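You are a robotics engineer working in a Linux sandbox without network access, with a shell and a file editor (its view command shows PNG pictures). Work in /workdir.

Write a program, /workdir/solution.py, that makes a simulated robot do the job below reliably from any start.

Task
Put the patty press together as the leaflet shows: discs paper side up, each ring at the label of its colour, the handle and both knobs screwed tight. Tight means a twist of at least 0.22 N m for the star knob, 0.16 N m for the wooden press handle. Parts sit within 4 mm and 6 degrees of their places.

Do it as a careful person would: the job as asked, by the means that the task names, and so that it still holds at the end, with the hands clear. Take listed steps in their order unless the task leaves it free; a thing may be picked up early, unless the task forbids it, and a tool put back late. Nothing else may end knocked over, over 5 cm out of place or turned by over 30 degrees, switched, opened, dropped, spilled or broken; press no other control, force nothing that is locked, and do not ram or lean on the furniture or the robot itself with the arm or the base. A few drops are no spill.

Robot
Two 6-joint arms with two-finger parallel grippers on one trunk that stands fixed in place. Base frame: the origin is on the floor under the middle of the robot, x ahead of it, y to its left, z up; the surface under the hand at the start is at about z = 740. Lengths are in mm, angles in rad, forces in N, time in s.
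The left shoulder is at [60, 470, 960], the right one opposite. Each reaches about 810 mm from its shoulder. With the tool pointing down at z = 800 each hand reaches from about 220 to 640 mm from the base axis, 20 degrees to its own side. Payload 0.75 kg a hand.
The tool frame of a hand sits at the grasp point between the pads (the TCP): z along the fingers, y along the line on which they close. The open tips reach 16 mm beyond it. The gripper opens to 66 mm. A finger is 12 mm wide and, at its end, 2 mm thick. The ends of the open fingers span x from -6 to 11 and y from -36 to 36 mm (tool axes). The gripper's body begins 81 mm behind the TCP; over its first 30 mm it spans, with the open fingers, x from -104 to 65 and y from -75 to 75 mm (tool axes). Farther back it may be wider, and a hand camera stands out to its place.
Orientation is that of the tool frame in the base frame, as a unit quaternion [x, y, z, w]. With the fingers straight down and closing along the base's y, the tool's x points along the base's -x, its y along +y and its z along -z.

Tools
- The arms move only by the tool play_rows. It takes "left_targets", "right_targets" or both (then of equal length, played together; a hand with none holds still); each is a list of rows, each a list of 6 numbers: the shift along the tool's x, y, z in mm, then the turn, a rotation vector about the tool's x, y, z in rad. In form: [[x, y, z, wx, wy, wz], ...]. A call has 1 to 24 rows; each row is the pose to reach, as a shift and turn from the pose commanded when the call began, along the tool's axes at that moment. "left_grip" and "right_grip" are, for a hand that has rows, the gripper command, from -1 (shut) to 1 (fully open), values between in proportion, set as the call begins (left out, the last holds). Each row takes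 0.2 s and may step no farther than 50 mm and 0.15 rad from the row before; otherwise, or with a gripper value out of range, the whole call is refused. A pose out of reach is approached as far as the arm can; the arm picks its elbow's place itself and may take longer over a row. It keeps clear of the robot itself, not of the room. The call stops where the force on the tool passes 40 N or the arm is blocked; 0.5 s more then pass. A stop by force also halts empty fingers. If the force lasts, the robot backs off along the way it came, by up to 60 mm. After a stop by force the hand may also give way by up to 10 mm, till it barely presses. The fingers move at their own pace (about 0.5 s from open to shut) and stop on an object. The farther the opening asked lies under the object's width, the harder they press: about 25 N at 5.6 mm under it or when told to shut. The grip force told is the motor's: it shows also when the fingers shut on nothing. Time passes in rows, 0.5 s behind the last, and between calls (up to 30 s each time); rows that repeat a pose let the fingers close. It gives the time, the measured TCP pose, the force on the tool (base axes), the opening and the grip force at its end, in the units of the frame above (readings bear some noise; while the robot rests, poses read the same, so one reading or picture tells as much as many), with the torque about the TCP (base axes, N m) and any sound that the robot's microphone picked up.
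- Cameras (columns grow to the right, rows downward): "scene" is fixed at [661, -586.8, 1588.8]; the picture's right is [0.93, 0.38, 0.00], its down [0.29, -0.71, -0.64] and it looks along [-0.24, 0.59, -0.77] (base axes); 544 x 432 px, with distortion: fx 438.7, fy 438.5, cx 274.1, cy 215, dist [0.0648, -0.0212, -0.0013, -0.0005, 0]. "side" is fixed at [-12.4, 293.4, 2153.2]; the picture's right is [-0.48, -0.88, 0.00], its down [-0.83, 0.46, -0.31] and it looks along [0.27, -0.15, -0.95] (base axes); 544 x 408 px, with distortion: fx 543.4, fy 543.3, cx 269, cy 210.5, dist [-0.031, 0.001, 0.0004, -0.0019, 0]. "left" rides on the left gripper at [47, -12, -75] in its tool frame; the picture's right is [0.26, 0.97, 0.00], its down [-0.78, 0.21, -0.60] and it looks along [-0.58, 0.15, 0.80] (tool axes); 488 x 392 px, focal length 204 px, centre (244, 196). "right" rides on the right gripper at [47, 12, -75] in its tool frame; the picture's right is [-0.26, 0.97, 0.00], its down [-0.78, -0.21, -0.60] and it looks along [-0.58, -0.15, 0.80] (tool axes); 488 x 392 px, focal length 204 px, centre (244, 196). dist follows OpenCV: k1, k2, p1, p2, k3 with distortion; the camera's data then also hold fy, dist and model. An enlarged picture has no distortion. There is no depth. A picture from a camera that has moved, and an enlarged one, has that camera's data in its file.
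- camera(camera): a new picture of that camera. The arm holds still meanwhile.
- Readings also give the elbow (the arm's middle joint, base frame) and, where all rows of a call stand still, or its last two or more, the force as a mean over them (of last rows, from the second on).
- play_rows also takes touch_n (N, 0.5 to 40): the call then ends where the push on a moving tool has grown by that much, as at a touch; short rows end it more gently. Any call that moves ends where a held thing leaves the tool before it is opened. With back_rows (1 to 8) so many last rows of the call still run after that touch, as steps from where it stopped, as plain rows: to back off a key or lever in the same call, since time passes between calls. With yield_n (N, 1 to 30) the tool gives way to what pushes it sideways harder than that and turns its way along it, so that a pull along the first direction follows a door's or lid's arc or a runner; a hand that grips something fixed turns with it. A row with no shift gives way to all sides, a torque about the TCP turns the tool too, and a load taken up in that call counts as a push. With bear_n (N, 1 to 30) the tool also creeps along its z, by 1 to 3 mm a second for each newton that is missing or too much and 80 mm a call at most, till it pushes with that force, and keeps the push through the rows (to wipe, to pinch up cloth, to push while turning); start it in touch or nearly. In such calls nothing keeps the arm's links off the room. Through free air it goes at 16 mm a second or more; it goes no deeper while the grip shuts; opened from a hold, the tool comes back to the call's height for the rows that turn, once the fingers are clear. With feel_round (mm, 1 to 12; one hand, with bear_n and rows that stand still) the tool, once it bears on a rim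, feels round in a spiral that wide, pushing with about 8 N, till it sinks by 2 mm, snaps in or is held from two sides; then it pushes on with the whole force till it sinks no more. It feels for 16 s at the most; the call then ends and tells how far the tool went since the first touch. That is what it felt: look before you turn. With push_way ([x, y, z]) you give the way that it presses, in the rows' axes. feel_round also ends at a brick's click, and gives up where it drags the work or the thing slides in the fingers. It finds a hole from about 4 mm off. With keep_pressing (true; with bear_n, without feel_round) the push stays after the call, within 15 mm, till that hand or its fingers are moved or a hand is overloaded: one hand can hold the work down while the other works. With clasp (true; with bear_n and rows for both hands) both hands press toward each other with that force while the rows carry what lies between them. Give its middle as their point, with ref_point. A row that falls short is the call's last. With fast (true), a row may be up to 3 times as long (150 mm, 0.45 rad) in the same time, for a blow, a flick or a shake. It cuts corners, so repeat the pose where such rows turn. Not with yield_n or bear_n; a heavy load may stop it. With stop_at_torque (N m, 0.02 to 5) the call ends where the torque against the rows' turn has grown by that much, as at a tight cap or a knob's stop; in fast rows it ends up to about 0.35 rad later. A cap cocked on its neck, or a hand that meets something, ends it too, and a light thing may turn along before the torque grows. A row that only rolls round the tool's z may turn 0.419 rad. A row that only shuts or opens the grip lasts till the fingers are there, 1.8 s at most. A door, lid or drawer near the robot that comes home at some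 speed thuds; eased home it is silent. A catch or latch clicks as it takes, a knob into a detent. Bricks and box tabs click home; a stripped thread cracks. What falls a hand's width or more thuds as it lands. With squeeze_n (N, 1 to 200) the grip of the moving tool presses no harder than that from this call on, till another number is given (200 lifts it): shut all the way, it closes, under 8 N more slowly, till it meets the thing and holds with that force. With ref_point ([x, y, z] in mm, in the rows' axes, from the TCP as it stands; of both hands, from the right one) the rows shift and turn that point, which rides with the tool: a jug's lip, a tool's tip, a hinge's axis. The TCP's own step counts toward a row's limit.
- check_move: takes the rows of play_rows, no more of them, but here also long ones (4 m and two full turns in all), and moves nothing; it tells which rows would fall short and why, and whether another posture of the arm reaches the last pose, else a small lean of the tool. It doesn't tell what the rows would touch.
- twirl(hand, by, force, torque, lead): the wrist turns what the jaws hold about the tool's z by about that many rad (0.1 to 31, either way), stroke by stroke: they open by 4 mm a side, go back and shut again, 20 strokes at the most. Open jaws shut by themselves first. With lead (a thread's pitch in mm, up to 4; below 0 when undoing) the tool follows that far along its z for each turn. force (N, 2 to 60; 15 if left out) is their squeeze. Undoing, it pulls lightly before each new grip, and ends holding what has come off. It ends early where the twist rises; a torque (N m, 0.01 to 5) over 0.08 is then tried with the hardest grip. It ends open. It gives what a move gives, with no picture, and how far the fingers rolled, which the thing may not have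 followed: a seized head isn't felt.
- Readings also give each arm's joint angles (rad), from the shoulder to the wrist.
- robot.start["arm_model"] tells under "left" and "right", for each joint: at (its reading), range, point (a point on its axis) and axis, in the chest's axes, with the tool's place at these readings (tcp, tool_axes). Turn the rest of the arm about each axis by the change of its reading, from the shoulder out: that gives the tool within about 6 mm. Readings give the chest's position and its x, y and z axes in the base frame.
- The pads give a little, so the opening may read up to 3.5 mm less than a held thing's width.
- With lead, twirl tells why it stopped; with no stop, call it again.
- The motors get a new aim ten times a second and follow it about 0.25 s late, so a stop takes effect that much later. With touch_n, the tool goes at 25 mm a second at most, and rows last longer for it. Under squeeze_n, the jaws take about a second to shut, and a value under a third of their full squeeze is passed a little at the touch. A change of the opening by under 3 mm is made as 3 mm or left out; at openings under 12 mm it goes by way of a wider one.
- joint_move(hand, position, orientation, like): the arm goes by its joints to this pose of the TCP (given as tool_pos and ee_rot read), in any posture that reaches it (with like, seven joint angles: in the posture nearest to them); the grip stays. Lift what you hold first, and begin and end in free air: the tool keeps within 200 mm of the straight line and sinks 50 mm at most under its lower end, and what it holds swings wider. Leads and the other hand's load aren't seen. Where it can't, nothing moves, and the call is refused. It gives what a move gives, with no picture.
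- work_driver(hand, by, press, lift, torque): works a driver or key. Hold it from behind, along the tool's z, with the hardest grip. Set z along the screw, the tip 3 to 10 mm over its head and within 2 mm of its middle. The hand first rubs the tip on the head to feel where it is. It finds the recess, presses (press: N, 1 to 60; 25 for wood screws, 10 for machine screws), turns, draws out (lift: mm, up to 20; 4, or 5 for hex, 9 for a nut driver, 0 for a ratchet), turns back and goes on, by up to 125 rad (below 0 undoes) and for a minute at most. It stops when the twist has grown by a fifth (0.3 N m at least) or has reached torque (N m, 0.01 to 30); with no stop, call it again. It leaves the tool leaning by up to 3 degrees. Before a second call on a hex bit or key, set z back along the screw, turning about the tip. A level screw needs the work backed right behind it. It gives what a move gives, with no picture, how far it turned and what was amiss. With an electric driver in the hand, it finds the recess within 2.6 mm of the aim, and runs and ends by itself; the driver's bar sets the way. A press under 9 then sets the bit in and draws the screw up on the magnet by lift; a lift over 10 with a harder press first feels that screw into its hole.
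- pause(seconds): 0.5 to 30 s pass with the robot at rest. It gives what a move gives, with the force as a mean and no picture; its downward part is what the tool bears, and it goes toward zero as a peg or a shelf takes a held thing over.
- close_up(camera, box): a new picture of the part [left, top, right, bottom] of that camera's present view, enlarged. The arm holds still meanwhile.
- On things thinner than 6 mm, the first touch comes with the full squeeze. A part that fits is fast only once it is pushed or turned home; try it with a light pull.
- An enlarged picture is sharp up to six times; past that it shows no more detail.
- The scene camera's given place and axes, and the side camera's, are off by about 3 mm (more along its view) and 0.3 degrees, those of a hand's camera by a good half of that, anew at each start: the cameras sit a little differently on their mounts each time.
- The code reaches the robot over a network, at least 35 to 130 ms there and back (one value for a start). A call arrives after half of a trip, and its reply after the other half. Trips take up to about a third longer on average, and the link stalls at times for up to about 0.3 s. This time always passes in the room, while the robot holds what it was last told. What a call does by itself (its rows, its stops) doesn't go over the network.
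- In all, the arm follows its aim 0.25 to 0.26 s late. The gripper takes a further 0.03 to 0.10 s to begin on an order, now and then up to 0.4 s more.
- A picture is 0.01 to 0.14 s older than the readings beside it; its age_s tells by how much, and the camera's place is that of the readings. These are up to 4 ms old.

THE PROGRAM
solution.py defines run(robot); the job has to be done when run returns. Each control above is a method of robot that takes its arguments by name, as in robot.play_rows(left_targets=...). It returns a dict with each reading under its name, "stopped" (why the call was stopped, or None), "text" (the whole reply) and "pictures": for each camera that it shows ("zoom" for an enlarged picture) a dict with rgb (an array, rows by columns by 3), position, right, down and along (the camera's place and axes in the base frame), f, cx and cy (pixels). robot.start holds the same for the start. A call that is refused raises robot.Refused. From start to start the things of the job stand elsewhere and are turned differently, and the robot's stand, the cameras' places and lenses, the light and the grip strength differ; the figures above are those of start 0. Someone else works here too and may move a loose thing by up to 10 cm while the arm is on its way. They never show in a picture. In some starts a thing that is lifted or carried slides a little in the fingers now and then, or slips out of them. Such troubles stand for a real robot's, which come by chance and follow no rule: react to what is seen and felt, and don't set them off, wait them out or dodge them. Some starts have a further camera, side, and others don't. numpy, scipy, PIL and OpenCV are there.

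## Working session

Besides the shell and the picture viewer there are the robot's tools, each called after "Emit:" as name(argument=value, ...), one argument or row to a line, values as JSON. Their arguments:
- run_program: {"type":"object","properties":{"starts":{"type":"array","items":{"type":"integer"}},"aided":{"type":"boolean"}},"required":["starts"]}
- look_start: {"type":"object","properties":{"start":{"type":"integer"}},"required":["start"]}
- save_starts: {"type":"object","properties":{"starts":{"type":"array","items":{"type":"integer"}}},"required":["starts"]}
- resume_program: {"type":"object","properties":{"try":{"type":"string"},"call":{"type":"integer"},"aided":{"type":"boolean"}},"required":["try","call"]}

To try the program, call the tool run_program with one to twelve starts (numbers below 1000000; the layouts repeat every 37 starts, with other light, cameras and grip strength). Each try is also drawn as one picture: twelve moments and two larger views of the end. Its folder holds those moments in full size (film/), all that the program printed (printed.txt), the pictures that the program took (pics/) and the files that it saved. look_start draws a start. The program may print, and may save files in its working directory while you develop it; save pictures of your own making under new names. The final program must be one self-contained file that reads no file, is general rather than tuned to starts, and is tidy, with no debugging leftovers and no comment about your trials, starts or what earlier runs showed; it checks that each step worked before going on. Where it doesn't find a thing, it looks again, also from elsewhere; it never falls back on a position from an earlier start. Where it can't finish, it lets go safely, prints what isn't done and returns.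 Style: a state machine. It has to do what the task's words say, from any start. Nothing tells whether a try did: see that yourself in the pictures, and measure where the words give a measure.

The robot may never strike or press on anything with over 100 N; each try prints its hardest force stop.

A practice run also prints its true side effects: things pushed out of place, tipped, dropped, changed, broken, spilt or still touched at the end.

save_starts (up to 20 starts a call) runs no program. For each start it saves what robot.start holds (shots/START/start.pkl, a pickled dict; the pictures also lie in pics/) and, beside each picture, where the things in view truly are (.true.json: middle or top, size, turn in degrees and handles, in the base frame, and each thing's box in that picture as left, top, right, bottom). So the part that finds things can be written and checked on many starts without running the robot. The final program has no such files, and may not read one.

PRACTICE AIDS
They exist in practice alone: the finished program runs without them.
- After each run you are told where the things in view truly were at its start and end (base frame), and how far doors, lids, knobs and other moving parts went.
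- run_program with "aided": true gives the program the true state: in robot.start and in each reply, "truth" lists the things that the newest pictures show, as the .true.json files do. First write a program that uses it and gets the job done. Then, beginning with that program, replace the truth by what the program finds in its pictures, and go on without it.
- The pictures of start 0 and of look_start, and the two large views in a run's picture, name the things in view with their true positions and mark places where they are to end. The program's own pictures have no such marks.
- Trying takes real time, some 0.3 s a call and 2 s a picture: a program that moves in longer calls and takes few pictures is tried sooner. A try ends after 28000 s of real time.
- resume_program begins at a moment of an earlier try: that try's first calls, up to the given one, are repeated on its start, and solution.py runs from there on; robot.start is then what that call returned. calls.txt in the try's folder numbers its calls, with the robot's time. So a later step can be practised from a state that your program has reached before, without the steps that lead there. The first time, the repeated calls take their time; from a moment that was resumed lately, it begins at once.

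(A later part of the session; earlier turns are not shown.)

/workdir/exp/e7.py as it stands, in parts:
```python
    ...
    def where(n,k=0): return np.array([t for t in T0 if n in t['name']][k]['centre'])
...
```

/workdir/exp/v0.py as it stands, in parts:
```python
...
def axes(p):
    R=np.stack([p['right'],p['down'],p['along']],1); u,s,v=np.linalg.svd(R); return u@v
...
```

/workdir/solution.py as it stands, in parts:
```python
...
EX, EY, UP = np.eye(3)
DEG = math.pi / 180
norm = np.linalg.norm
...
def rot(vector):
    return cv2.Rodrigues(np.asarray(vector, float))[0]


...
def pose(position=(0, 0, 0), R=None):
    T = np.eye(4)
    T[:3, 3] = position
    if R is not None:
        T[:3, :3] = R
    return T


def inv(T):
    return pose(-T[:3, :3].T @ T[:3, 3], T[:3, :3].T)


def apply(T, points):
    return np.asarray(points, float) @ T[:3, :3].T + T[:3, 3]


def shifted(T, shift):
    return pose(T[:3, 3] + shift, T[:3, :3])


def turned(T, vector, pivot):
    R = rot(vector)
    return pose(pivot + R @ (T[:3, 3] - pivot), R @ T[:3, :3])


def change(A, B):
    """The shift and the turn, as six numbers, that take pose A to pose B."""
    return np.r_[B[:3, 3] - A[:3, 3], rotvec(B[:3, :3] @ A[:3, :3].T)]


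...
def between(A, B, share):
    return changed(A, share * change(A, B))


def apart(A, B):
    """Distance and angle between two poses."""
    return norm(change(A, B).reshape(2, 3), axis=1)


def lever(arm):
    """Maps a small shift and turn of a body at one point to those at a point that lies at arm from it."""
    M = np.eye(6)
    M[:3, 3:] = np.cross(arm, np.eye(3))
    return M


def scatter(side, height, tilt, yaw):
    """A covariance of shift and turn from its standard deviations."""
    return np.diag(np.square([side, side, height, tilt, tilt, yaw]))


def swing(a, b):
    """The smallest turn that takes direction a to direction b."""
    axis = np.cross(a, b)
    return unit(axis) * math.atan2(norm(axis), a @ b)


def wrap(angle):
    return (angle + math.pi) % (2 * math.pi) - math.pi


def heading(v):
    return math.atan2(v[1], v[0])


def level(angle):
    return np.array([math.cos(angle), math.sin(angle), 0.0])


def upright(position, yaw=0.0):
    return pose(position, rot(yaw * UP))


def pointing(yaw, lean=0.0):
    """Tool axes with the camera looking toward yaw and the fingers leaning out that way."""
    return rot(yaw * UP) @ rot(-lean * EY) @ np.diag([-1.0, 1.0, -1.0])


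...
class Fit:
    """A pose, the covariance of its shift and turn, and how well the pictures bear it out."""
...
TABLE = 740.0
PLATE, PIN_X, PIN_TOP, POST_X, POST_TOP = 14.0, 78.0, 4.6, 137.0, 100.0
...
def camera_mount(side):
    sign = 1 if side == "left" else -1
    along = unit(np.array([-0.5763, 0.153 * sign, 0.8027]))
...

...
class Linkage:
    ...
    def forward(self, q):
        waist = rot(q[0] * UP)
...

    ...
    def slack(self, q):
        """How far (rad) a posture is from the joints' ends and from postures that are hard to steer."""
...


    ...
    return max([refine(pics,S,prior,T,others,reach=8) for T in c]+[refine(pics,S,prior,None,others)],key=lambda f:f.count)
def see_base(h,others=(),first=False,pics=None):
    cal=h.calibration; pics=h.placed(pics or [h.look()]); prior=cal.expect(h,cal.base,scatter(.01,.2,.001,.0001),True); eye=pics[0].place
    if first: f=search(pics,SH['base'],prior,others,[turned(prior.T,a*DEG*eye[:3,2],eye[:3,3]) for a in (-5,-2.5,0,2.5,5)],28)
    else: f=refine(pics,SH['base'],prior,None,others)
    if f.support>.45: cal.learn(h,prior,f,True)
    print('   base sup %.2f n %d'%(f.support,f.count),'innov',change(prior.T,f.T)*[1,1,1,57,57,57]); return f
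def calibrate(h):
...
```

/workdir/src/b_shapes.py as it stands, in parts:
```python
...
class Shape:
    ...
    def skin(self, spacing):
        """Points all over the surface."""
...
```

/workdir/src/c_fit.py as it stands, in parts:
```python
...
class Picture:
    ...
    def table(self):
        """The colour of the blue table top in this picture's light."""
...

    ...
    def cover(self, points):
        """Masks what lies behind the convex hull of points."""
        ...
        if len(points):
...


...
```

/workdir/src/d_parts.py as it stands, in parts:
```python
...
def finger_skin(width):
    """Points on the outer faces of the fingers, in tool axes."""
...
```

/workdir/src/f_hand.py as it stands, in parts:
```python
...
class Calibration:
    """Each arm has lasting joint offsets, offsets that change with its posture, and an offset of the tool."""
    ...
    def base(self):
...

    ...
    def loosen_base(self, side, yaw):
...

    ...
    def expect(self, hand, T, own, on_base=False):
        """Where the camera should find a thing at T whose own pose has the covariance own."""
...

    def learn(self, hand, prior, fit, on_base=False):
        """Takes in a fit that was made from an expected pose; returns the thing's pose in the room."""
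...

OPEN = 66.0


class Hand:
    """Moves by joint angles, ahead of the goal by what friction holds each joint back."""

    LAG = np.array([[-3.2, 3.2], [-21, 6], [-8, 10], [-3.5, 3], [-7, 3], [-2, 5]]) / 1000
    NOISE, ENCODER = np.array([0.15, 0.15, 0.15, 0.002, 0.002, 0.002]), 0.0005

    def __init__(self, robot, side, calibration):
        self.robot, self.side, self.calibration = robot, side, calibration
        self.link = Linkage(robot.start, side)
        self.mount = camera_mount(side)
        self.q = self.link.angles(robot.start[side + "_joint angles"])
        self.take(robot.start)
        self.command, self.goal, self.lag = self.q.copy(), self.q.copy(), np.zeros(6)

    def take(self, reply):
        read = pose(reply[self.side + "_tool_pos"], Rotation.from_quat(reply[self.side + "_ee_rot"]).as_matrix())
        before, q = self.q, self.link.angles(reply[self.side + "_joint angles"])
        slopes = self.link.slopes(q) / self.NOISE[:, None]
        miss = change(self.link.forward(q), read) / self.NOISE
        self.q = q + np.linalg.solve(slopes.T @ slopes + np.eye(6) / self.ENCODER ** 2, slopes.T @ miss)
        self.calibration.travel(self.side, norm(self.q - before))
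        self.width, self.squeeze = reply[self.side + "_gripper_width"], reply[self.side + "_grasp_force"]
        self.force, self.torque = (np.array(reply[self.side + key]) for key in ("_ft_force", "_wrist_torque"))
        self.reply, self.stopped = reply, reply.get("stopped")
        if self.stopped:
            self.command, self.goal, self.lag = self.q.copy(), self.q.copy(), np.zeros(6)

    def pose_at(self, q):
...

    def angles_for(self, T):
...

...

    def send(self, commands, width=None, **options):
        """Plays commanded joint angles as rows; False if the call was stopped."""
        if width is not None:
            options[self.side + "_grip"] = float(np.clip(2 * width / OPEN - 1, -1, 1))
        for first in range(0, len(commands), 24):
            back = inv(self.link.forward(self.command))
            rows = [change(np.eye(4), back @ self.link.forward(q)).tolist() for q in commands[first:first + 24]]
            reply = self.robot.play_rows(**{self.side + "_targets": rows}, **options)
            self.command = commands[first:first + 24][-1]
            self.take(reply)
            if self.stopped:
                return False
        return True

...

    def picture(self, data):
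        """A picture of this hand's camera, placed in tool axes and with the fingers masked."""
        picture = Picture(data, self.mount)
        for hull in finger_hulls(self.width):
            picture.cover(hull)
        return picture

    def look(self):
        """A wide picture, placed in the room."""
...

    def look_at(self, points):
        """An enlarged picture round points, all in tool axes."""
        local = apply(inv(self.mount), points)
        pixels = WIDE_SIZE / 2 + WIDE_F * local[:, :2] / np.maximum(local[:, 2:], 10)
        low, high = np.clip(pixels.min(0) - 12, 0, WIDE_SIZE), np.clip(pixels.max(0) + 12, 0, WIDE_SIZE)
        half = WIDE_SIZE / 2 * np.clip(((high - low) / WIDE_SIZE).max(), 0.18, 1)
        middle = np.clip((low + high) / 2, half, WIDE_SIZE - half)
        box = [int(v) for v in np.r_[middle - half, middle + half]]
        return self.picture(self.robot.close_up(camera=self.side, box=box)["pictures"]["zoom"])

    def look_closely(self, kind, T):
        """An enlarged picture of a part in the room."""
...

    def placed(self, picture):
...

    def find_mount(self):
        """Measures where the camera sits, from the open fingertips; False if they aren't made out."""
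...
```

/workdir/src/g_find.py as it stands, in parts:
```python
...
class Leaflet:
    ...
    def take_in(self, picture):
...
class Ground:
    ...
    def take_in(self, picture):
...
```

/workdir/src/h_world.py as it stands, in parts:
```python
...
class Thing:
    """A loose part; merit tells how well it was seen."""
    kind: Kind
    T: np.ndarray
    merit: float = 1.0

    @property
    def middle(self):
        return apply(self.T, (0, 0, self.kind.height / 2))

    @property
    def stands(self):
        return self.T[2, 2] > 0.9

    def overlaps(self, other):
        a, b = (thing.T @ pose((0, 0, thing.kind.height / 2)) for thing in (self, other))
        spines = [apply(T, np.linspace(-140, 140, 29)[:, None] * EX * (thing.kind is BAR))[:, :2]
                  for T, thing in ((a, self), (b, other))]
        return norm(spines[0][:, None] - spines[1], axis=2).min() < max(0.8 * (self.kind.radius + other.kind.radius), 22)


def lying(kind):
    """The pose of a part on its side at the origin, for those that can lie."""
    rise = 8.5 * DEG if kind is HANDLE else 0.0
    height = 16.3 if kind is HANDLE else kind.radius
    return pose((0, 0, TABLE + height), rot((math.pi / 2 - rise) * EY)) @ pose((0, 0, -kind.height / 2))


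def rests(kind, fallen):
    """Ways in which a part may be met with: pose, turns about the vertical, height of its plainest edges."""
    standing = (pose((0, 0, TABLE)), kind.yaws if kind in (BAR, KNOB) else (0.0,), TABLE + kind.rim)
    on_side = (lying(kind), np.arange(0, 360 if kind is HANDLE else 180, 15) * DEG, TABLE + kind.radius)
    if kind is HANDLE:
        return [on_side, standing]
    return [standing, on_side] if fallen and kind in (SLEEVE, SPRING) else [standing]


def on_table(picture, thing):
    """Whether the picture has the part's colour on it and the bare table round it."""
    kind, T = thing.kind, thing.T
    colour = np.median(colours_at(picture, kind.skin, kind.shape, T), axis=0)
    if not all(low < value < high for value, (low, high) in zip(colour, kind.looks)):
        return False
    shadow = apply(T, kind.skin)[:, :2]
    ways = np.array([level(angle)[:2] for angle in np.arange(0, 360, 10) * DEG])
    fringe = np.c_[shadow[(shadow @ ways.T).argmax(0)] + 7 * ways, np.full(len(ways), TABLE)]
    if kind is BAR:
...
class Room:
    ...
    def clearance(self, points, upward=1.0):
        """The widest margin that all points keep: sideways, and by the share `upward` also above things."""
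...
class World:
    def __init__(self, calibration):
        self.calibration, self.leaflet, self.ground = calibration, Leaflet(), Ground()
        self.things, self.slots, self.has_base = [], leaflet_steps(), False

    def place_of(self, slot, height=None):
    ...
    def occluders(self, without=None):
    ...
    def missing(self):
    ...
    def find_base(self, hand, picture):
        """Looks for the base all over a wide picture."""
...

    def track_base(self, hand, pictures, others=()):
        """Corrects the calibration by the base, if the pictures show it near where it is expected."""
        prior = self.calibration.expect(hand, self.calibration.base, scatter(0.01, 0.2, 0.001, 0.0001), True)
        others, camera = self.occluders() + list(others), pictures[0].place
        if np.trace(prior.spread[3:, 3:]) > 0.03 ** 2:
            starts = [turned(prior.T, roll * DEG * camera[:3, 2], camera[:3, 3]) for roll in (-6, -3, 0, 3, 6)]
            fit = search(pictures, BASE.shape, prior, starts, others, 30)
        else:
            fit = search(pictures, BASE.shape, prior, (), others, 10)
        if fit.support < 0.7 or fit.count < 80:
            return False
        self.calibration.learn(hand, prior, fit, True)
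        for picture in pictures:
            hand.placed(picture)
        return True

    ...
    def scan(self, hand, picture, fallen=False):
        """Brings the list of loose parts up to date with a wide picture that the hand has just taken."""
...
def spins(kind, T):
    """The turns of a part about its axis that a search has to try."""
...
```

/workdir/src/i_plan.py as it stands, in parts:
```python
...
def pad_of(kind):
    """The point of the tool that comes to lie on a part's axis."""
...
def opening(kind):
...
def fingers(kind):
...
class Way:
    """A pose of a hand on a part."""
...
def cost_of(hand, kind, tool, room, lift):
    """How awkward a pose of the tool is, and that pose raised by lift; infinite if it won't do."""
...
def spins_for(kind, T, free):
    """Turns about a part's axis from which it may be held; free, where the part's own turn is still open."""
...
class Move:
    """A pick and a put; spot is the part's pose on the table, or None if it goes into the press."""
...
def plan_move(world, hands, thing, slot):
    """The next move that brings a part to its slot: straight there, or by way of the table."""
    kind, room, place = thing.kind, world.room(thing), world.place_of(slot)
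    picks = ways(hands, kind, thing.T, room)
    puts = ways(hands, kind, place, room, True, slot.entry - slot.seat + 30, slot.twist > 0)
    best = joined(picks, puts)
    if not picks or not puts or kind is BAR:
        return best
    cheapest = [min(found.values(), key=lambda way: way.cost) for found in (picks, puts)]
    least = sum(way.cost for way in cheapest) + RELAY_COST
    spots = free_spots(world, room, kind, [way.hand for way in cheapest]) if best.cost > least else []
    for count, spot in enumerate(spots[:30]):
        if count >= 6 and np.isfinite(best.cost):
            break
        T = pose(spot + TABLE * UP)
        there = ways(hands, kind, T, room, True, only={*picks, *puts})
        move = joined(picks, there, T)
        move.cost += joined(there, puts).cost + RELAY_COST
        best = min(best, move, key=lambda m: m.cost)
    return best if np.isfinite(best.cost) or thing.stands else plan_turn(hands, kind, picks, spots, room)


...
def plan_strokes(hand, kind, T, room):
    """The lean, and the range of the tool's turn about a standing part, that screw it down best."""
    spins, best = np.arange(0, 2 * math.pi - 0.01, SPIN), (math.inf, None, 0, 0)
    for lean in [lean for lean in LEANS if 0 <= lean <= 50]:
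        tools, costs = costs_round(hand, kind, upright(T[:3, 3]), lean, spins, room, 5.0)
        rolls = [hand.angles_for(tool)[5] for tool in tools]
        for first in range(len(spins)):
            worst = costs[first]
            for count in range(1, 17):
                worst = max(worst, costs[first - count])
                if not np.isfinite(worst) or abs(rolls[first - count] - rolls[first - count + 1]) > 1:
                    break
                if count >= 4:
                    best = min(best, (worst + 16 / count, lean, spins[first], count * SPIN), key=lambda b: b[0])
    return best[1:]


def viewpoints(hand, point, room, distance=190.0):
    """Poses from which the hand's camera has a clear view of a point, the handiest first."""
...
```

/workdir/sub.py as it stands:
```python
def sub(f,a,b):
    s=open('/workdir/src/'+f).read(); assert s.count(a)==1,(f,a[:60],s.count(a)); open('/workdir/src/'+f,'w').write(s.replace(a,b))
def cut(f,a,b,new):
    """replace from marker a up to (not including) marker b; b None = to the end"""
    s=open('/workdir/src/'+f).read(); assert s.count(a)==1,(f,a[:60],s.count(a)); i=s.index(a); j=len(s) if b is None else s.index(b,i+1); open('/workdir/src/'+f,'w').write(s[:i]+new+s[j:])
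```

```bash
cd /workdir && ./py - <<'E'
from sub import *
sub('f_hand.py','''OPEN = 66.0

''','''OPEN = 66.0


class Trouble(Exception):
    """A step didn't work."""


class Stopped(Trouble):
    """The robot ended a move early."""

''')
cut('f_hand.py','    def send(self','    def picture(self','''    @property
    def aim(self):
        """The pose that the tool was last sent to."""
        return self.pose_at(self.goal)

    def send(self, commands, width=None, **options):
        """Plays commanded joint angles as rows."""
        if width is not None:
            options[self.side + "_grip"] = float(np.clip(2 * width / OPEN - 1, -1, 1))
        for first in range(0, len(commands), 24):
            back = inv(self.link.forward(self.command))
            rows = [change(np.eye(4), back @ self.link.forward(q)).tolist() for q in commands[first:first + 24]]
            reply = self.robot.play_rows(**{self.side + "_targets": rows}, **options)
            self.command = commands[first:first + 24][-1]
            self.take(reply)
            if reply["stopped"]:
                self.command, self.goal, self.lag = self.q.copy(), self.q.copy(), np.zeros(6)
                raise Stopped(reply["stopped"])

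    def follow(self, postures, **options):
        commands = []
        for q in postures:
            step = q - self.goal
            self.lag = np.where(step > 3e-4, self.LAG[:, 1], np.where(step < -3e-4, self.LAG[:, 0], self.lag))
            self.goal = q
            commands.append(q + self.lag)
        self.send(commands + commands[-1:], **options)

    def line(self, start, end, step):
        """The postures along a straight line."""
        distance, angle = apart(start, end)
        count = max(1, math.ceil(max(distance / step, angle / 0.08)))
        return [self.angles_for(between(start, end, (k + 1) / count)) for k in range(count)]

    def arc(self, start, end, step=28.0):
        """The postures between two poses as each joint turns evenly."""
        first, last, count = self.angles_for(start), self.angles_for(end), 1
        while True:
            postures = np.linspace(first, last, count + 1)
            poses = [self.link.forward(q) for q in postures]
            if all(d < step and a < step / 280 for d, a in map(apart, poses, poses[1:])):
                return list(postures[1:])
            count += 1 + count // 4

    def glide(self, *stops, step=20.0, **options):
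        """Goes along straight lines."""
        self.follow([q for pair in zip((self.aim, *stops), stops) for q in self.line(*pair, step)], **options)

    def sweep_to(self, T, **options):
        self.follow(self.arc(self.aim, T), **options)

    def rise(self, height, step=15.0, **options):
        self.glide(shifted(self.aim, height * UP), step=step, **options)

    def come_down_to(self, T):
        """Goes to a pose from straight above, allowing for what the tool now lacks to its aim."""
        T = shifted(T, self.aim[:3, 3] - self.T[:3, 3])
        self.glide(shifted(T, max(10.0, self.aim[2, 3] - T[2, 3] - 10) * UP), T, step=10.0)

    def lower(self, point, height, stride=10.0):
        """Presses down till something holds the tool up; returns how far above height a point (tool axes) ends."""
        above, behind = apply(self.T, point)[2] - height, 0.0
        while behind < 3.5 and above > -5:
            drop = min(stride, max(3.0, above + 1))
            self.rise(-drop, 5.0)
            short = drop - above + (above := apply(self.T, point)[2] - height)
            behind = behind + short if short > 0.25 * drop else 0.0
        return above

    def circle(self, point, angle, sink, step=0.1, **options):
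        """Turns about the vertical through a point (tool axes) and sinks meanwhile."""
        start, count = self.aim, math.ceil(abs(angle) / step)
        shares = np.arange(1, count + 1) / count
        self.follow([self.angles_for(shifted(turned(start, share * angle * UP, apply(start, point)), -share * sink * UP))
                     for share in shares], **options)

    def trim(self, point, target, tolerance=0.5, way=None):
        """Brings a point (tool axes) over target with the wrist alone; returns what is still missing.

        With way, a pair of a direction in tool axes and a heading, it lines those up as well.
        The arm ignores very small moves, so each goes by way of a slight roll.
        """
        before = self.q
        for attempt in range(7):
            here = apply(self.T, point)
            miss = (target - here)[:2]
            slopes = (lever(here - self.T[:3, 3]) @ self.link.slopes(self.q))[[0, 1, 5], 3:]
            if way is None:
                slopes[2], miss = UP, np.r_[miss, 0]
            else:
                slopes[2], miss = POST_X * slopes[2], np.r_[miss, POST_X * wrap(way[1] - heading(self.T[:3, :3] @ way[0]))]
            if norm(miss) < tolerance or attempt == 6:
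                break
            command = self.command + np.r_[0, 0, 0, np.clip(np.linalg.solve(slopes, 0.85 * miss), -0.04, 0.04)]
            self.send([command + (0, 0, 0, 0, 0, 0.04), command, command])
        self.goal = self.goal + self.q - before
        self.lag = self.command - self.goal
        return norm(miss)

    def grip(self, width):
        self.send([self.command] * 5, width)

''')
sub('f_hand.py','''        self.reply, self.stopped = reply, reply.get("stopped")
        if self.stopped:
            self.command, self.goal, self.lag = self.q.copy(), self.q.copy(), np.zeros(6)
''','''        self.reply = reply
''')
s=open('src/i_plan.py').read()
s+='''

def regrasp(kind, T, way):
    """The grasp with a way's lean on a part at T that is turned most like the way's."""
    tools = [T @ upright((0, 0, 0), spin) @ grasp(kind, way.lean) for spin in spins_for(kind, T, False)]
    return min(tools, key=lambda tool: apart(tool, way.tool)[1])


def hover_over(tool, room, points, height=65.0):
    """A pose straight over a tool's pose, and one beside that from which the camera looks down on it."""
    back = max(0.0, -tool[2, 0] - 0.25) * 1.4 * height * level(heading(tool[:, 2]))
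    for up in np.arange(height, height + 130, 10):
        over, beside = shifted(tool, up * UP), shifted(tool, up * UP - back)
        if room.clearance(apply(beside, points)) >= 8:
            return over, beside
    return (shifted(tool, height * UP),) * 2


def route(hand, target, room, points):
    """Postures that take the hand to target with points (tool axes) well over all that stands between."""
    start, best, widest = hand.aim, None, 2
    for draw_in in (0, 120):
        for height in np.arange(max(start[2, 3], target[2, 3]), 1100, 20):
            stops = [pose((*T[:2, 3], height), T[:3, :3]) for T in (start, target)]
            if draw_in:
                middle = hand.pose_at(np.mean([hand.angles_for(T) for T in stops], axis=0))
                stops.insert(1, shifted(middle, draw_in * level(heading(hand.link.shoulder - middle[:3, 3]))))
            if min(hand.link.slack(hand.angles_for(T)) for T in stops) < -0.02:
                continue
            margin = 22
            for q in (q for pair in zip(stops, stops[1:]) for q in hand.arc(*pair, 14.0)):
                cloud = apply(hand.pose_at(q), points)
                margin = min(margin, room.clearance(cloud) if cloud[:, 2].min() > TABLE + 50 else 0)
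                if margin <= widest:
                    break
            if margin > widest:
                best, widest = stops, margin
            if widest >= 14:
                break
        if widest >= 14:
            break
    if best is None:
        raise Trouble("there is no clear way for the " + hand.side + " hand")
    return (hand.line(start, best[0], 20.0) + [q for pair in zip(best, best[1:]) for q in hand.arc(*pair)]
            + hand.line(best[-1], target, 20.0))
'''
open('src/i_plan.py','w').write(s)
E
cat > src/j_job.py <<'E'


# ---------------------------------------------------------------------------
# The job
# ---------------------------------------------------------------------------

class State(Enum):
    SURVEY = auto()     # look over the table with both hands' cameras
    CHOOSE = auto()     # take the leaflet's next step and plan a move for it
    SEARCH = auto()     # look for a missing part from other places
    APPROACH = auto()   # go over the part and see that it is still there
    GRASP = auto()
    CARRY = auto()
    INSERT = auto()
    SET_DOWN = auto()   # put the part on the table, for the other hand or another grip
    SCREW = auto()
    VERIFY = auto()     # see that the part sits in its place
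    RECOVER = auto()
    FINISH = auto()     # let go, draw back and tell what isn't done
    END = auto()


PARK = (310, 480, 1020, 0, 0)
LOOKOUTS = ((360, 170, 960, -15, 18), (400, 120, 960, -42, -5), (420, 270, 970, -20, -18), (380, 400, 970, 0, -22))
MORE_LOOKOUTS = ((380, 90, 960, -55, 40), (330, 260, 1000, -25, 25), (380, 300, 1020, -10, 5))
PITCH = 1.5


def station(hand, x, y, z, yaw, lean):
    """A pose that is given for the left hand, mirrored for the right one."""
    sign = 1 if hand.side == "left" else -1
    return pose((x, sign * y, z), pointing(sign * yaw * DEG, lean * DEG))


class Job:
    def __init__(self, robot):
        self.robot, self.calibration = robot, Calibration()
        self.hands = [Hand(robot, side, self.calibration) for side in ("right", "left")]
        self.world = World(self.calibration)
        self.hand = self.hands[0]                       # the one at work; the other is parked
        self.slot = self.thing = self.move = None       # the step, its part and the plan for it
        self.held = None                                # the part's pose in tool axes while it is held
        self.troubles = 0

    def run(self):
        state = State.SURVEY
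        while state is not State.END:
            try:
                state = getattr(self, state.name.lower())()
            except (Trouble, self.robot.Refused) as trouble:
                print(f"{state.name.lower()} ({self.slot.name if self.slot else 'start'}): {trouble}")
                self.troubles += 1
                state = State.END if state is State.FINISH else State.RECOVER if self.troubles < 6 else State.FINISH

    # -- Moving ------------------------------------------------------------

    def outline(self):
        """Points of the working hand and what it holds, in tool axes."""
        load = [] if self.held is None else [apply(self.held, self.thing.kind.skin)]
        return np.vstack([GRIPPER_BODY, finger_skin(self.hand.width), *load])

    def travel(self, target):
        self.hand.follow(route(self.hand, target, self.world.room(), self.outline()))

    def work_with(self, hand):
        if hand is not self.hand:
            self.travel(station(self.hand, *PARK))
            self.hand = hand

    # -- Looking -----------------------------------------------------------

    def load(self):
        """What the hand holds, as something that hides other things."""
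        return [] if self.held is None else [(self.thing.kind.shape, self.hand.T @ self.held, 2.0)]

    def look_round(self, fallen=False):
        """Takes a wide picture and notes what it shows of the base and the loose parts."""
        hand, picture = self.hand, self.hand.look()
        if self.world.has_base:
            self.world.track_base(hand, [picture], self.load())
        if self.held is not None:
            picture.cover(apply(hand.T @ self.held, self.thing.kind.skin))
        self.world.scan(hand, picture, fallen)

    def see_base(self, *closer):
        """Measures where the base is, from a new wide picture and any enlarged ones."""
        hand, world = self.hand, self.world
        pictures = [hand.look(), *closer]
        if world.track_base(hand, pictures, self.load()):
            return
        self.calibration.loosen_base(5, 0.03)
        if not (world.track_base(hand, pictures[:1], self.load()) or world.find_base(hand, pictures[0])):
            raise Trouble("the base isn't seen")

    def locate(self, kind, T, own, others=(), on_base=False):
        """A part's pose from an enlarged picture; own is the covariance of where it was thought to be."""
        hand = self.hand
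        prior = self.calibration.expect(hand, T, own, on_base)
        fit = search([hand.look_closely(kind, T)], kind.shape, prior, spins(kind, T), others, 8)
        if fit.support < kind.sure or fit.count < 25:
            raise Trouble(f"the {kind.name} isn't seen where it should be")
        return self.calibration.learn(hand, prior, fit, on_base)

    def see_held(self, target=()):
        """Measures how the part sits in the fingers; returns the picture, which also shows the target's points."""
        hand, kind = self.hand, self.thing.kind
        if abs(hand.width - kind.width) > 6:
            raise Trouble(f"the {kind.name} isn't in the fingers")
        picture = hand.look_at(np.vstack([apply(self.held, kind.skin), *(apply(inv(hand.T), p) for p in target)]))
        others = [(shape, inv(hand.T) @ T, margin) for shape, T, margin in self.world.occluders()]
        fit = search([picture], kind.shape, Fit(self.held, scatter(1.2, 1.2, 0.03, 0.03)), (), others, 5)
        if fit.support < kind.sure:
            raise Trouble(f"the {kind.name} has shifted in the fingers")
        self.held = fit.T
        return hand.placed(picture)

    # -- States ------------------------------------------------------------

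    def survey(self):
        world = self.world
        for hand in self.hands:
            hand.sweep_to(station(hand, *PARK), width=OPEN)
        for lookouts in (LOOKOUTS, MORE_LOOKOUTS):
            for hand in self.hands:
                for lookout in lookouts:
                    hand.sweep_to(station(hand, *lookout))
                    hand.measured = hand.measured or hand.find_mount()
                    picture = hand.look()
                    if not (world.has_base and world.track_base(hand, [picture])) and not world.has_base:
                        world.find_base(hand, picture)
                    world.ground.take_in(picture)
                    world.leaflet.take_in(picture)
                    world.scan(hand, picture)
                hand.sweep_to(station(hand, *PARK))
            if world.has_base and world.leaflet.T is not None:
                return State.CHOOSE
        print("The base or the leaflet isn't found.")
        return State.FINISH

    def choose(self):
        slot = next((slot for slot in self.world.slots if not slot.done), None)
        if slot is None:
            return State.FINISH
        if slot is not self.slot:
            self.slot, self.troubles = slot, 0
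        slot.tries += 1
        if slot.tries > 14:
            return State.FINISH
        if slot.filled:
            return State.SCREW
        things = [thing for thing in self.world.things if thing.kind is slot.kind]
        plans = [(plan_move(self.world, self.hands, thing, slot), thing) for thing in things]
        self.move, self.thing = min(plans, key=lambda plan: plan[0].cost, default=(Move(), None))
        return State.APPROACH if np.isfinite(self.move.cost) else State.SEARCH

    def search(self):
        world, kind = self.world, self.slot.kind
        known = sum(thing.kind is kind for thing in world.things)
        low, high = world.ground.outline.min(0), world.ground.outline.max(0)
        points = [np.array([x, y, TABLE]) for x in np.linspace(low[0] + 50, high[0] - 130, 3)
                  for y in np.linspace(low[1] + 60, high[1] - 60, 6)]
        while points:
            point = points.pop(np.argmin([norm(point - self.hand.T[:3, 3]) for point in points]))
            hand = min(self.hands, key=lambda h: norm(point - h.link.shoulder))
            for tool in viewpoints(hand, point, world.room())[:1]:
                self.work_with(hand)
                self.travel(tool)
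                self.look_round(fallen=True)
            if sum(thing.kind is kind for thing in world.things) > known:
                return State.CHOOSE
        print(f"No {kind.name} is found that a hand can take.")
        return State.FINISH

    def approach(self):
        pick, thing = self.move.pick, self.thing
        self.work_with(pick.hand)
        self.hand.grip(opening(thing.kind))
        planned = thing.middle
        over, beside = hover_over(pick.tool, self.world.room(), self.outline())
        self.travel(beside)
        self.look_round(fallen=not thing.stands)
        if thing not in self.world.things or norm(thing.middle - planned) > 10:
            return State.CHOOSE
        pick.tool = regrasp(thing.kind, thing.T, pick)
        if np.isinf(cost_of(self.hand, thing.kind, pick.tool, self.world.room(thing), 30)):
            return State.CHOOSE
        return State.GRASP

    def grasp(self):
        hand, thing, kind, pick = self.hand, self.thing, self.thing.kind, self.move.pick
        pad, loose = pad_of(kind), 0.004 if thing.stands else 0.03
        gap = apply(thing.T, kind.skin)[:, 2].max() + 7 - apply(pick.tool, fingers(kind))[:, 2].min()
        for _ in range(3):
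            hand.come_down_to(shifted(pick.tool, gap * UP))
            thing.T = self.locate(kind, resting(thing), scatter(4, 100 * loose, loose, 0.2))
            pick.tool = regrasp(kind, resting(thing), pick)
            if norm(change(hand.T, pick.tool)[:2]) < 4 and apart(hand.T, pick.tool)[1] < 0.06:
                break
        target = apply(pick.tool, pad)
        if hand.trim(pad, target) > 2:
            raise Trouble("the hand doesn't settle over the " + kind.name)
        hand.rise(target[2] - apply(hand.T, pad)[2], 6.0)
        if (above := apply(hand.T, pad)[2] - target[2]) > 1.5:
            hand.rise(-max(above, 2.5), 6.0)
        if apply(hand.T, pad)[2] - target[2] > 3:
            raise Trouble("the fingers don't get down beside the " + kind.name)
        hand.grip(0)
        if abs(hand.width - kind.width) > 6:
            raise Trouble(f"the fingers haven't got the {kind.name}")
        self.world.things.remove(thing)
        self.held = inv(hand.T) @ thing.T
        self.held[1, 3] -= apply(self.held, kind.grip * UP)[1]
        hand.rise(30, 10.0)
        self.see_held()
        return State.CARRY

    def goal(self, height):
        """The pose that the held part is to have at a height over where it first meets its place."""
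        if self.move.spot is not None:
            return shifted(self.move.spot, height * UP)
        return self.world.place_of(self.slot, self.slot.entry + height)

    def tool_for(self, goal):
        """The planned pose of the tool, corrected so that the held part comes to lie at goal."""
        R = self.move.put.tool[:3, :3]
        R = rot(swing(R @ self.held[:3, 2], goal[:3, 2])) @ R
        if self.thing.kind is BAR:
            R = rot(wrap(2 * (heading(goal[:, 0]) - heading(R @ self.held[:3, 0]))) / 2 * UP) @ R
        return pose(goal[:3, 3] - R @ self.held[:3, 3], R)

    def carry(self):
        self.travel(self.tool_for(self.goal(70 if self.slot.entry < 50 or self.move.spot is not None else 40)))
        self.see_held()
        if self.move.spot is None:
            self.see_base()
            return State.INSERT
        self.look_round()
        return State.SET_DOWN

    def insert(self):
        hand, slot, kind = self.hand, self.slot, self.thing.kind
        for offset in ((0, 0), (0, 0), (1.5, 0), (-1.5, 0), (0, 1.5), (0, -1.5)):
            for _ in range(3):
                hand.come_down_to(self.tool_for(self.goal(6)))
                self.see_base(self.see_held([apply(self.goal(-8), kind.skin[kind.skin[:, 2] < 1])]))
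                miss = change(hand.T, self.tool_for(self.goal(6)))
                if norm(miss[:2]) < 3.5 and norm(miss[3:]) < 0.035:
                    break
            way = (self.held[:3, 0], heading(self.tool_for(self.goal(0))[:3, :3] @ self.held[:3, 0])) if kind is BAR else None
            hand.trim(self.held[:3, 3], apply(self.goal(0), (*offset, 0)), 0.4, way)
            end = slot.entry - 4 if slot.twist else slot.seat
            above = hand.lower(self.held[:3, 3], self.world.place_of(slot, end)[2, 3])
            self.calibration.loosen_base(0.5, 0.003)
            if above < 2.2:
                break
            hand.rise(self.goal(14)[2, 3] - (hand.T @ self.held)[2, 3] + 4, 10.0)
        else:
            raise Trouble(f"the {kind.name} doesn't go in")
        slot.filled = True
        if slot.twist:
            hand.circle(self.held[:3, 3], -40 * DEG, 0)
        self.let_go()
        return State.SCREW if slot.twist else State.VERIFY

    def set_down(self):
        hand, thing = self.hand, self.thing
        hand.come_down_to(self.tool_for(self.goal(8)))
        hand.lower(self.held[:3, 3], self.goal(0)[2, 3])
        thing.T = hand.T @ self.held
        self.world.things.append(thing)
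        self.let_go()
        return State.CHOOSE

    def let_go(self):
        """Opens the fingers and goes up to where the camera looks down on the part."""
        hand = self.hand
        hand.grip(min(OPEN, hand.width + 13))
        self.held = None
        hand.glide(*hover_over(hand.T, self.world.room(), self.outline()), step=12.0)

    def screw(self):
        slot, kind, world = self.slot, self.slot.kind, self.world
        room, others = world.room(), world.occluders(slot)
        plans = [(plan_strokes(hand, kind, world.place_of(slot), room), hand) for hand in self.hands]
        (cost, lean, first, span), hand = min(plans, key=lambda plan: plan[0][0] + (plan[1] is not self.hand))
        if lean is None:
            raise Trouble(f"no hand can turn the {kind.name}")
        self.work_with(hand)
        hand.grip(opening(kind))
        pad, T = pad_of(kind), world.place_of(slot, slot.entry - 4)
        start = upright(T[:3, 3], first) @ grasp(kind, lean)
        self.travel(hover_over(start, room, self.outline(), 45)[1])
        self.see_base()
        T = self.locate(kind, T, scatter(0.5, 4, 0.01, 0.3), others, True)
        if kind is KNOB:
            back = (first - heading(T[:, 0]) + 8 * DEG) % (60 * DEG) - 8 * DEG
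            first, span = first - back, max(1, (span - back + 8 * DEG) // (60 * DEG)) * 60 * DEG
        height = T[2, 3] - world.calibration.base[2, 3]
        hand.come_down_to(upright(world.place_of(slot, height)[:3, 3], first) @ grasp(kind, lean))
        stops = 0
        for _ in range(math.ceil(14 * 2 * math.pi / span)):
            target = world.place_of(slot, height + kind.grip)[:3, 3]
            hand.trim(pad, target, 1.2)
            hand.grip(0)
            if abs(hand.width - kind.width) > 7:
                raise Trouble(f"the fingers haven't got the {kind.name}")
            begin, rest = hand.T, hand.aim
            try:
                hand.circle(pad, -span, 2 + PITCH * span / (2 * math.pi), 0.04 if height < slot.seat + 2 else 0.1,
                            stop_at_torque=slot.twist)
                stops = 0
            except Stopped:
                stops += 1
            turn = (heading(begin[:, 1]) - heading(hand.T[:, 1]) + 0.3) % (2 * math.pi) - 0.3
            if stops == 2:
                slot.tight = True
                self.let_go()
                return State.VERIFY
            hand.grip(opening(kind))
            if kind is KNOB:
                turn = round(turn / (60 * DEG)) * 60 * DEG
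            height -= PITCH * turn / (2 * math.pi)
            if turn > 0.1:
                hand.circle(pad, turn, hand.aim[2, 3] - rest[2, 3] + begin[2, 3] - (target - begin[:3, :3] @ pad)[2]
                            + PITCH * turn / (2 * math.pi), 0.12)
            height = self.locate(kind, world.place_of(slot, height), scatter(0.5, 1.5, 0.01, 0.3), others, True)[2, 3] - TABLE - PLATE
        raise Trouble(f"the {kind.name} doesn't get tight")

    def verify(self):
        slot, world = self.slot, self.world
        self.see_base()
        T = self.locate(slot.kind, world.place_of(slot), scatter(1.5, 2, 0.03, 0.02 if slot.kind is BAR else 0.3),
                        world.occluders(slot), True)
        off = inv(world.place_of(slot)) @ T
        if norm(off[:3, 3]) > 3.5 or off[2, 2] < math.cos(5.5 * DEG):
            raise Trouble(f"the {slot.kind.name} doesn't sit in its place")
        return State.CHOOSE

    def recover(self):
        return State.FINISH

    def finish(self):
        undone = [slot.name for slot in self.world.slots if not slot.done]
        print("Not done: " + ", ".join(undone) if undone else "The press is put together.")
        if undone:
            return State.END
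        self.travel(station(self.hand, *PARK))
        return State.END


def run(robot):
    Job(robot).run()
E
./py - <<'E'
from sub import *
sub('f_hand.py','''        self.mount = camera_mount(side)
''','''        self.mount, self.measured = camera_mount(side), False
''')
sub('h_world.py','''def rests(kind, fallen):''','''def resting(thing):
    """The nearest pose in which a part rests on the table."""
    kind, T = thing.kind, thing.T
    if thing.stands:
        return upright((*T[:2, 3], TABLE), heading(T[:, 0]))
    return upright((*thing.middle[:2], 0), heading(T[:, 2])) @ lying(kind)


def rests(kind, fallen):''')
sub('i_plan.py','''    return best[1:]
''','''    return best
''')
sub('i_plan.py','"""The lean, and the range of the tool\'s turn about a standing part, that screw it down best."""','"""Cost, lean, first turn of the tool about a standing part, and span of the strokes that screw it down best."""')
E
cat > exp/spy.py <<'E'


# ===== development only =====
import pickle, time, traceback, sys
np.set_printoptions(precision=1, suppress=True, linewidth=200)
PICS=[]; NOTES=open('notes.txt','w'); FITS=[]
def note(*a):
    print(*a,file=NOTES,flush=True)
class Spy:
    def __init__(s,robot): s.robot=robot; s.start=robot.start; s.Refused=robot.Refused; s.truth=robot.start.get('truth'); s.hands={}; s.tag=''; s.n=0; s.clock=0
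    def __getattr__(s,name):
        f=getattr(s.robot,name)
        def call(**kw):
            s.n+=1; r=f(**kw); s.clock=r.get('clock',s.clock)
            if name in('camera','close_up'):
                s.truth=r.get('truth'); h=s.hands.get(kw['camera']); d=dict(list(r['pictures'].values())[0]); d['rgb']=cv2.imencode('.jpg',d['rgb'],[1,97,cv2.IMWRITE_JPEG_SAMPLING_FACTOR,cv2.IMWRITE_JPEG_SAMPLING_FACTOR_444])[1]
                PICS.append(dict(n=s.n,tag=s.tag,cam=kw['camera'],data=d,truth=s.truth,**(dict(T=h.T,q=h.q,mount=h.mount,width=h.width,base=h.calibration.base) if h else {})))
            else:
                if r.get('stopped'): note('   STOP',s.n,r['stopped'])
                for l in r['text'].split('\n'):
                    if 'ound' in l or 'heard' in l: note('   SOUND',s.n,l[-200:])
            return r
        return call
_picture=Hand.picture
def picture(s,data):
    p=_picture(s,data); p.index=len(PICS)-1; return p
Hand.picture=picture
KINDS=[DISC,*RINGS.values(),FOLLOWER,SLEEVE,BAR,HANDLE,SPRING,KNOB,BASE]
def true_of(kind,T):
    c=[t for t in (SPY.truth or []) if all(w in t['name'].split() for w in kind.name.split())]
    m=apply(T,(0,-8,43) if kind is BASE else (0,0,kind.height/2))
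    if not c: return ''
    t=min(c,key=lambda t:norm(np.array(t['centre'])-m)); return 'err %s tilt %s'%(m-t['centre'],t['tilt'])
_search=search
def search(pictures,shape,prior,starts=(),others=(),reach=12.0):
    f=_search(pictures,shape,prior,starts,others,reach); k=[k for k in KINDS if k.shape is shape][0]
    names=[([q.name for q in KINDS if q.shape is o[0]][0],o[1],o[2]) for o in others]
    FITS.append(dict(pics=[(p.index,p.place.copy()) for p in pictures],kind=k.name,prior=(prior.T,prior.spread),T=f.T,others=names,support=f.support,starts=list(starts),reach=reach,by=sys._getframe(1).f_code.co_name))
    note('   fit%d'%(len(FITS)-1),sys._getframe(1).f_code.co_name,k.name,'sup %.2f n %d'%(f.support,f.count),change(prior.T,f.T)*[1,1,1,57,57,57]); return f
def wrapm(cls,name,after):
    f=getattr(cls,name)
    def g(s,*a,**k):
        r=f(s,*a,**k); after(s,r,*a,**k); return r
    setattr(cls,name,g)
def rel(T): return apply(inv(JOB.calibration.base),T[:3,3])
wrapm(Job,'locate',lambda s,r,kind,*a,**k:note('      at',r[:3,3],rel(r),true_of(kind,r)))
wrapm(Job,'see_held',lambda s,r,*a,**k:note('      held',s.held[:3,3],'w',s.hand.width,true_of(s.thing.kind,s.hand.T@s.held)))
wrapm(Job,'see_base',lambda s,r,*a,**k:note('      base',true_of(BASE,s.calibration.base),'' if s.held is None else '| held '+true_of(s.thing.kind,s.hand.T@s.held)))
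wrapm(Hand,'trim',lambda s,r,*a,**k:note('      trim %.1f'%r,'call',SPY.n))
wrapm(Hand,'come_down_to',lambda s,r,T:note('      down miss',change(s.T,T)*[1,1,1,57,57,57]))
wrapm(Hand,'lower',lambda s,r,p,*a,**k:note('      lower above %.1f'%r,rel(s.T@pose(p)),'lag',(s.aim-s.T)[:3,3],'F',s.force))
wrapm(Hand,'circle',lambda s,r,p,a,*b,**k:note('      circle %d'%(a/DEG),rel(s.T@pose(p)),'lag',change(s.T,s.aim)*[1,1,1,57,57,57],'F',s.force,'Mz %.2f w %.1f'%(s.torque@s.T[:3,2],s.width)))
wrapm(Job,'choose',lambda s,r:r is State.APPROACH and note('   plan',s.move.pick.hand.side,s.move.pick.lean,'%.1f %.1f'%(s.move.pick.cost,s.move.put.cost),s.thing.middle,None if s.move.spot is None else s.move.spot[:3,3]))
wrapm(Job,'survey',lambda s,r:note('   found',[(t.kind.name,*t.middle[:2].astype(int).tolist()) for t in s.world.things],'missing',[k.name for k in s.world.missing()]))
def dump(job):
    w=job.world; idx=lambda l,x:None if x is None else l.index(x)
    way=lambda y:y and (y.hand.side,y.lean,y.tool,y.cost)
    return dict(cal=(job.calibration.x,job.calibration.P),hands=[{k:v for k,v in vars(h).items() if k not in('robot','calibration','link','reply')} for h in job.hands],hand=job.hands.index(job.hand),
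      things=[(t.kind.name,t.T,t.merit) for t in w.things],slots=[{k:v for k,v in vars(s).items() if k in('filled','tight','tries')} for s in w.slots],slot=idx(w.slots,job.slot),leaflet=w.leaflet.T,outline=w.ground.outline,held=job.held,
      thing=job.thing and (job.thing.kind.name,job.thing.T,w.things.index(job.thing) if job.thing in w.things else None),move=job.move and (way(job.move.pick),way(job.move.put),job.move.spot,job.move.cost))
def restore(job,d):
    w=job.world; K={k.name:k for k in KINDS}; H={h.side:h for h in job.hands}; job.calibration.x,job.calibration.P=d['cal']
    for h,v in zip(job.hands,d['hands']): vars(h).update(v)
    job.hand=job.hands[d['hand']]; w.things=[Thing(K[n],T,m) for n,T,m in d['things']]; w.has_base=True; w.leaflet.T=d['leaflet']; w.ground.outline=d['outline']; job.held=d['held']
    for s,v in zip(w.slots,d['slots']): vars(s).update(v)
    job.slot=None if d['slot'] is None else w.slots[d['slot']]
    if d['thing']: job.thing=Thing(K[d['thing'][0]],d['thing'][1]) if d['thing'][2] is None else w.things[d['thing'][2]]
    if d['move']: job.move=Move(*[y and Way(H[y[0]],*y[1:]) for y in d['move'][:2]],*d['move'][2:])
SNAPS={}
def wrap_state(name):
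    f=getattr(Job,name)
    def g(s):
        SPY.tag=name+' '+(s.slot.name[:12] if s.slot else ''); note('[%d] %s'%(SPY.n,SPY.tag),'t=%.0f cpu=%.0f'%(SPY.clock,time.process_time()))
        SNAPS.setdefault(SPY.n,pickle.dumps((name,dump(s))))
        if STOP(s,name): return State.END
        try: return f(s)
        except Trouble as e: note('   TROUBLE',e); raise
    setattr(Job,name,g)
for st in State:
    if st is not State.END: wrap_state(st.name.lower())
STOP=lambda job,name:False
RESUME=None
def run(robot):
    global SPY,JOB
    SPY=Spy(robot)
    if RESUME: SPY.start=dict(robot.start,**RESUME[1]); SPY.n=RESUME[2]
    JOB=job=Job(SPY); SPY.hands={h.side:h for h in job.hands}
    try:
        if RESUME:
            name,d=pickle.loads(RESUME[0]); restore(job,d); Job.survey=lambda s:State[name.upper()]
        job.run()
    except Exception: note(traceback.format_exc()); print(traceback.format_exc()[-600:])
    finally:
        pickle.dump(dict(pics=PICS,fits=FITS,snaps=SNAPS,start={k:v for k,v in SPY.start.items() if k not in('pictures','text')}),open('log.pkl','wb'))
        print('calls',SPY.n,'cpu %.0f'%time.process_time(),'done',sum(s.done for s in job.world.slots))
E
cat > mk <<'E'
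#!/bin/bash
# mk            -> final file;  mk spy [extra files] -> with logging;  mk resume RUN CALL [extra files]
cd /workdir; cat src/[a-y]_*.py > solution.py
if [ "$1" = spy ]; then shift; cat exp/spy.py "$@" >> solution.py; fi
if [ "$1" = resume ]; then cat exp/spy.py "${@:4}" >> solution.py
python3 - "$2" "$3" >> solution.py <<'P'
import pickle,sys
L=pickle.load(open('runs/'+sys.argv[1]+'/log.pkl','rb')); n=int(sys.argv[2])
print('RESUME=pickle.loads(%r)'%pickle.dumps((L['snaps'][n],{k:v for k,v in L['start'].items() if k!='truth'},n)))
P
fi
python3 -m py_compile solution.py
E
chmod +x mk; ./mk spy; wc solution.py
```

```text
 1934 11171 94086 solution.py
```

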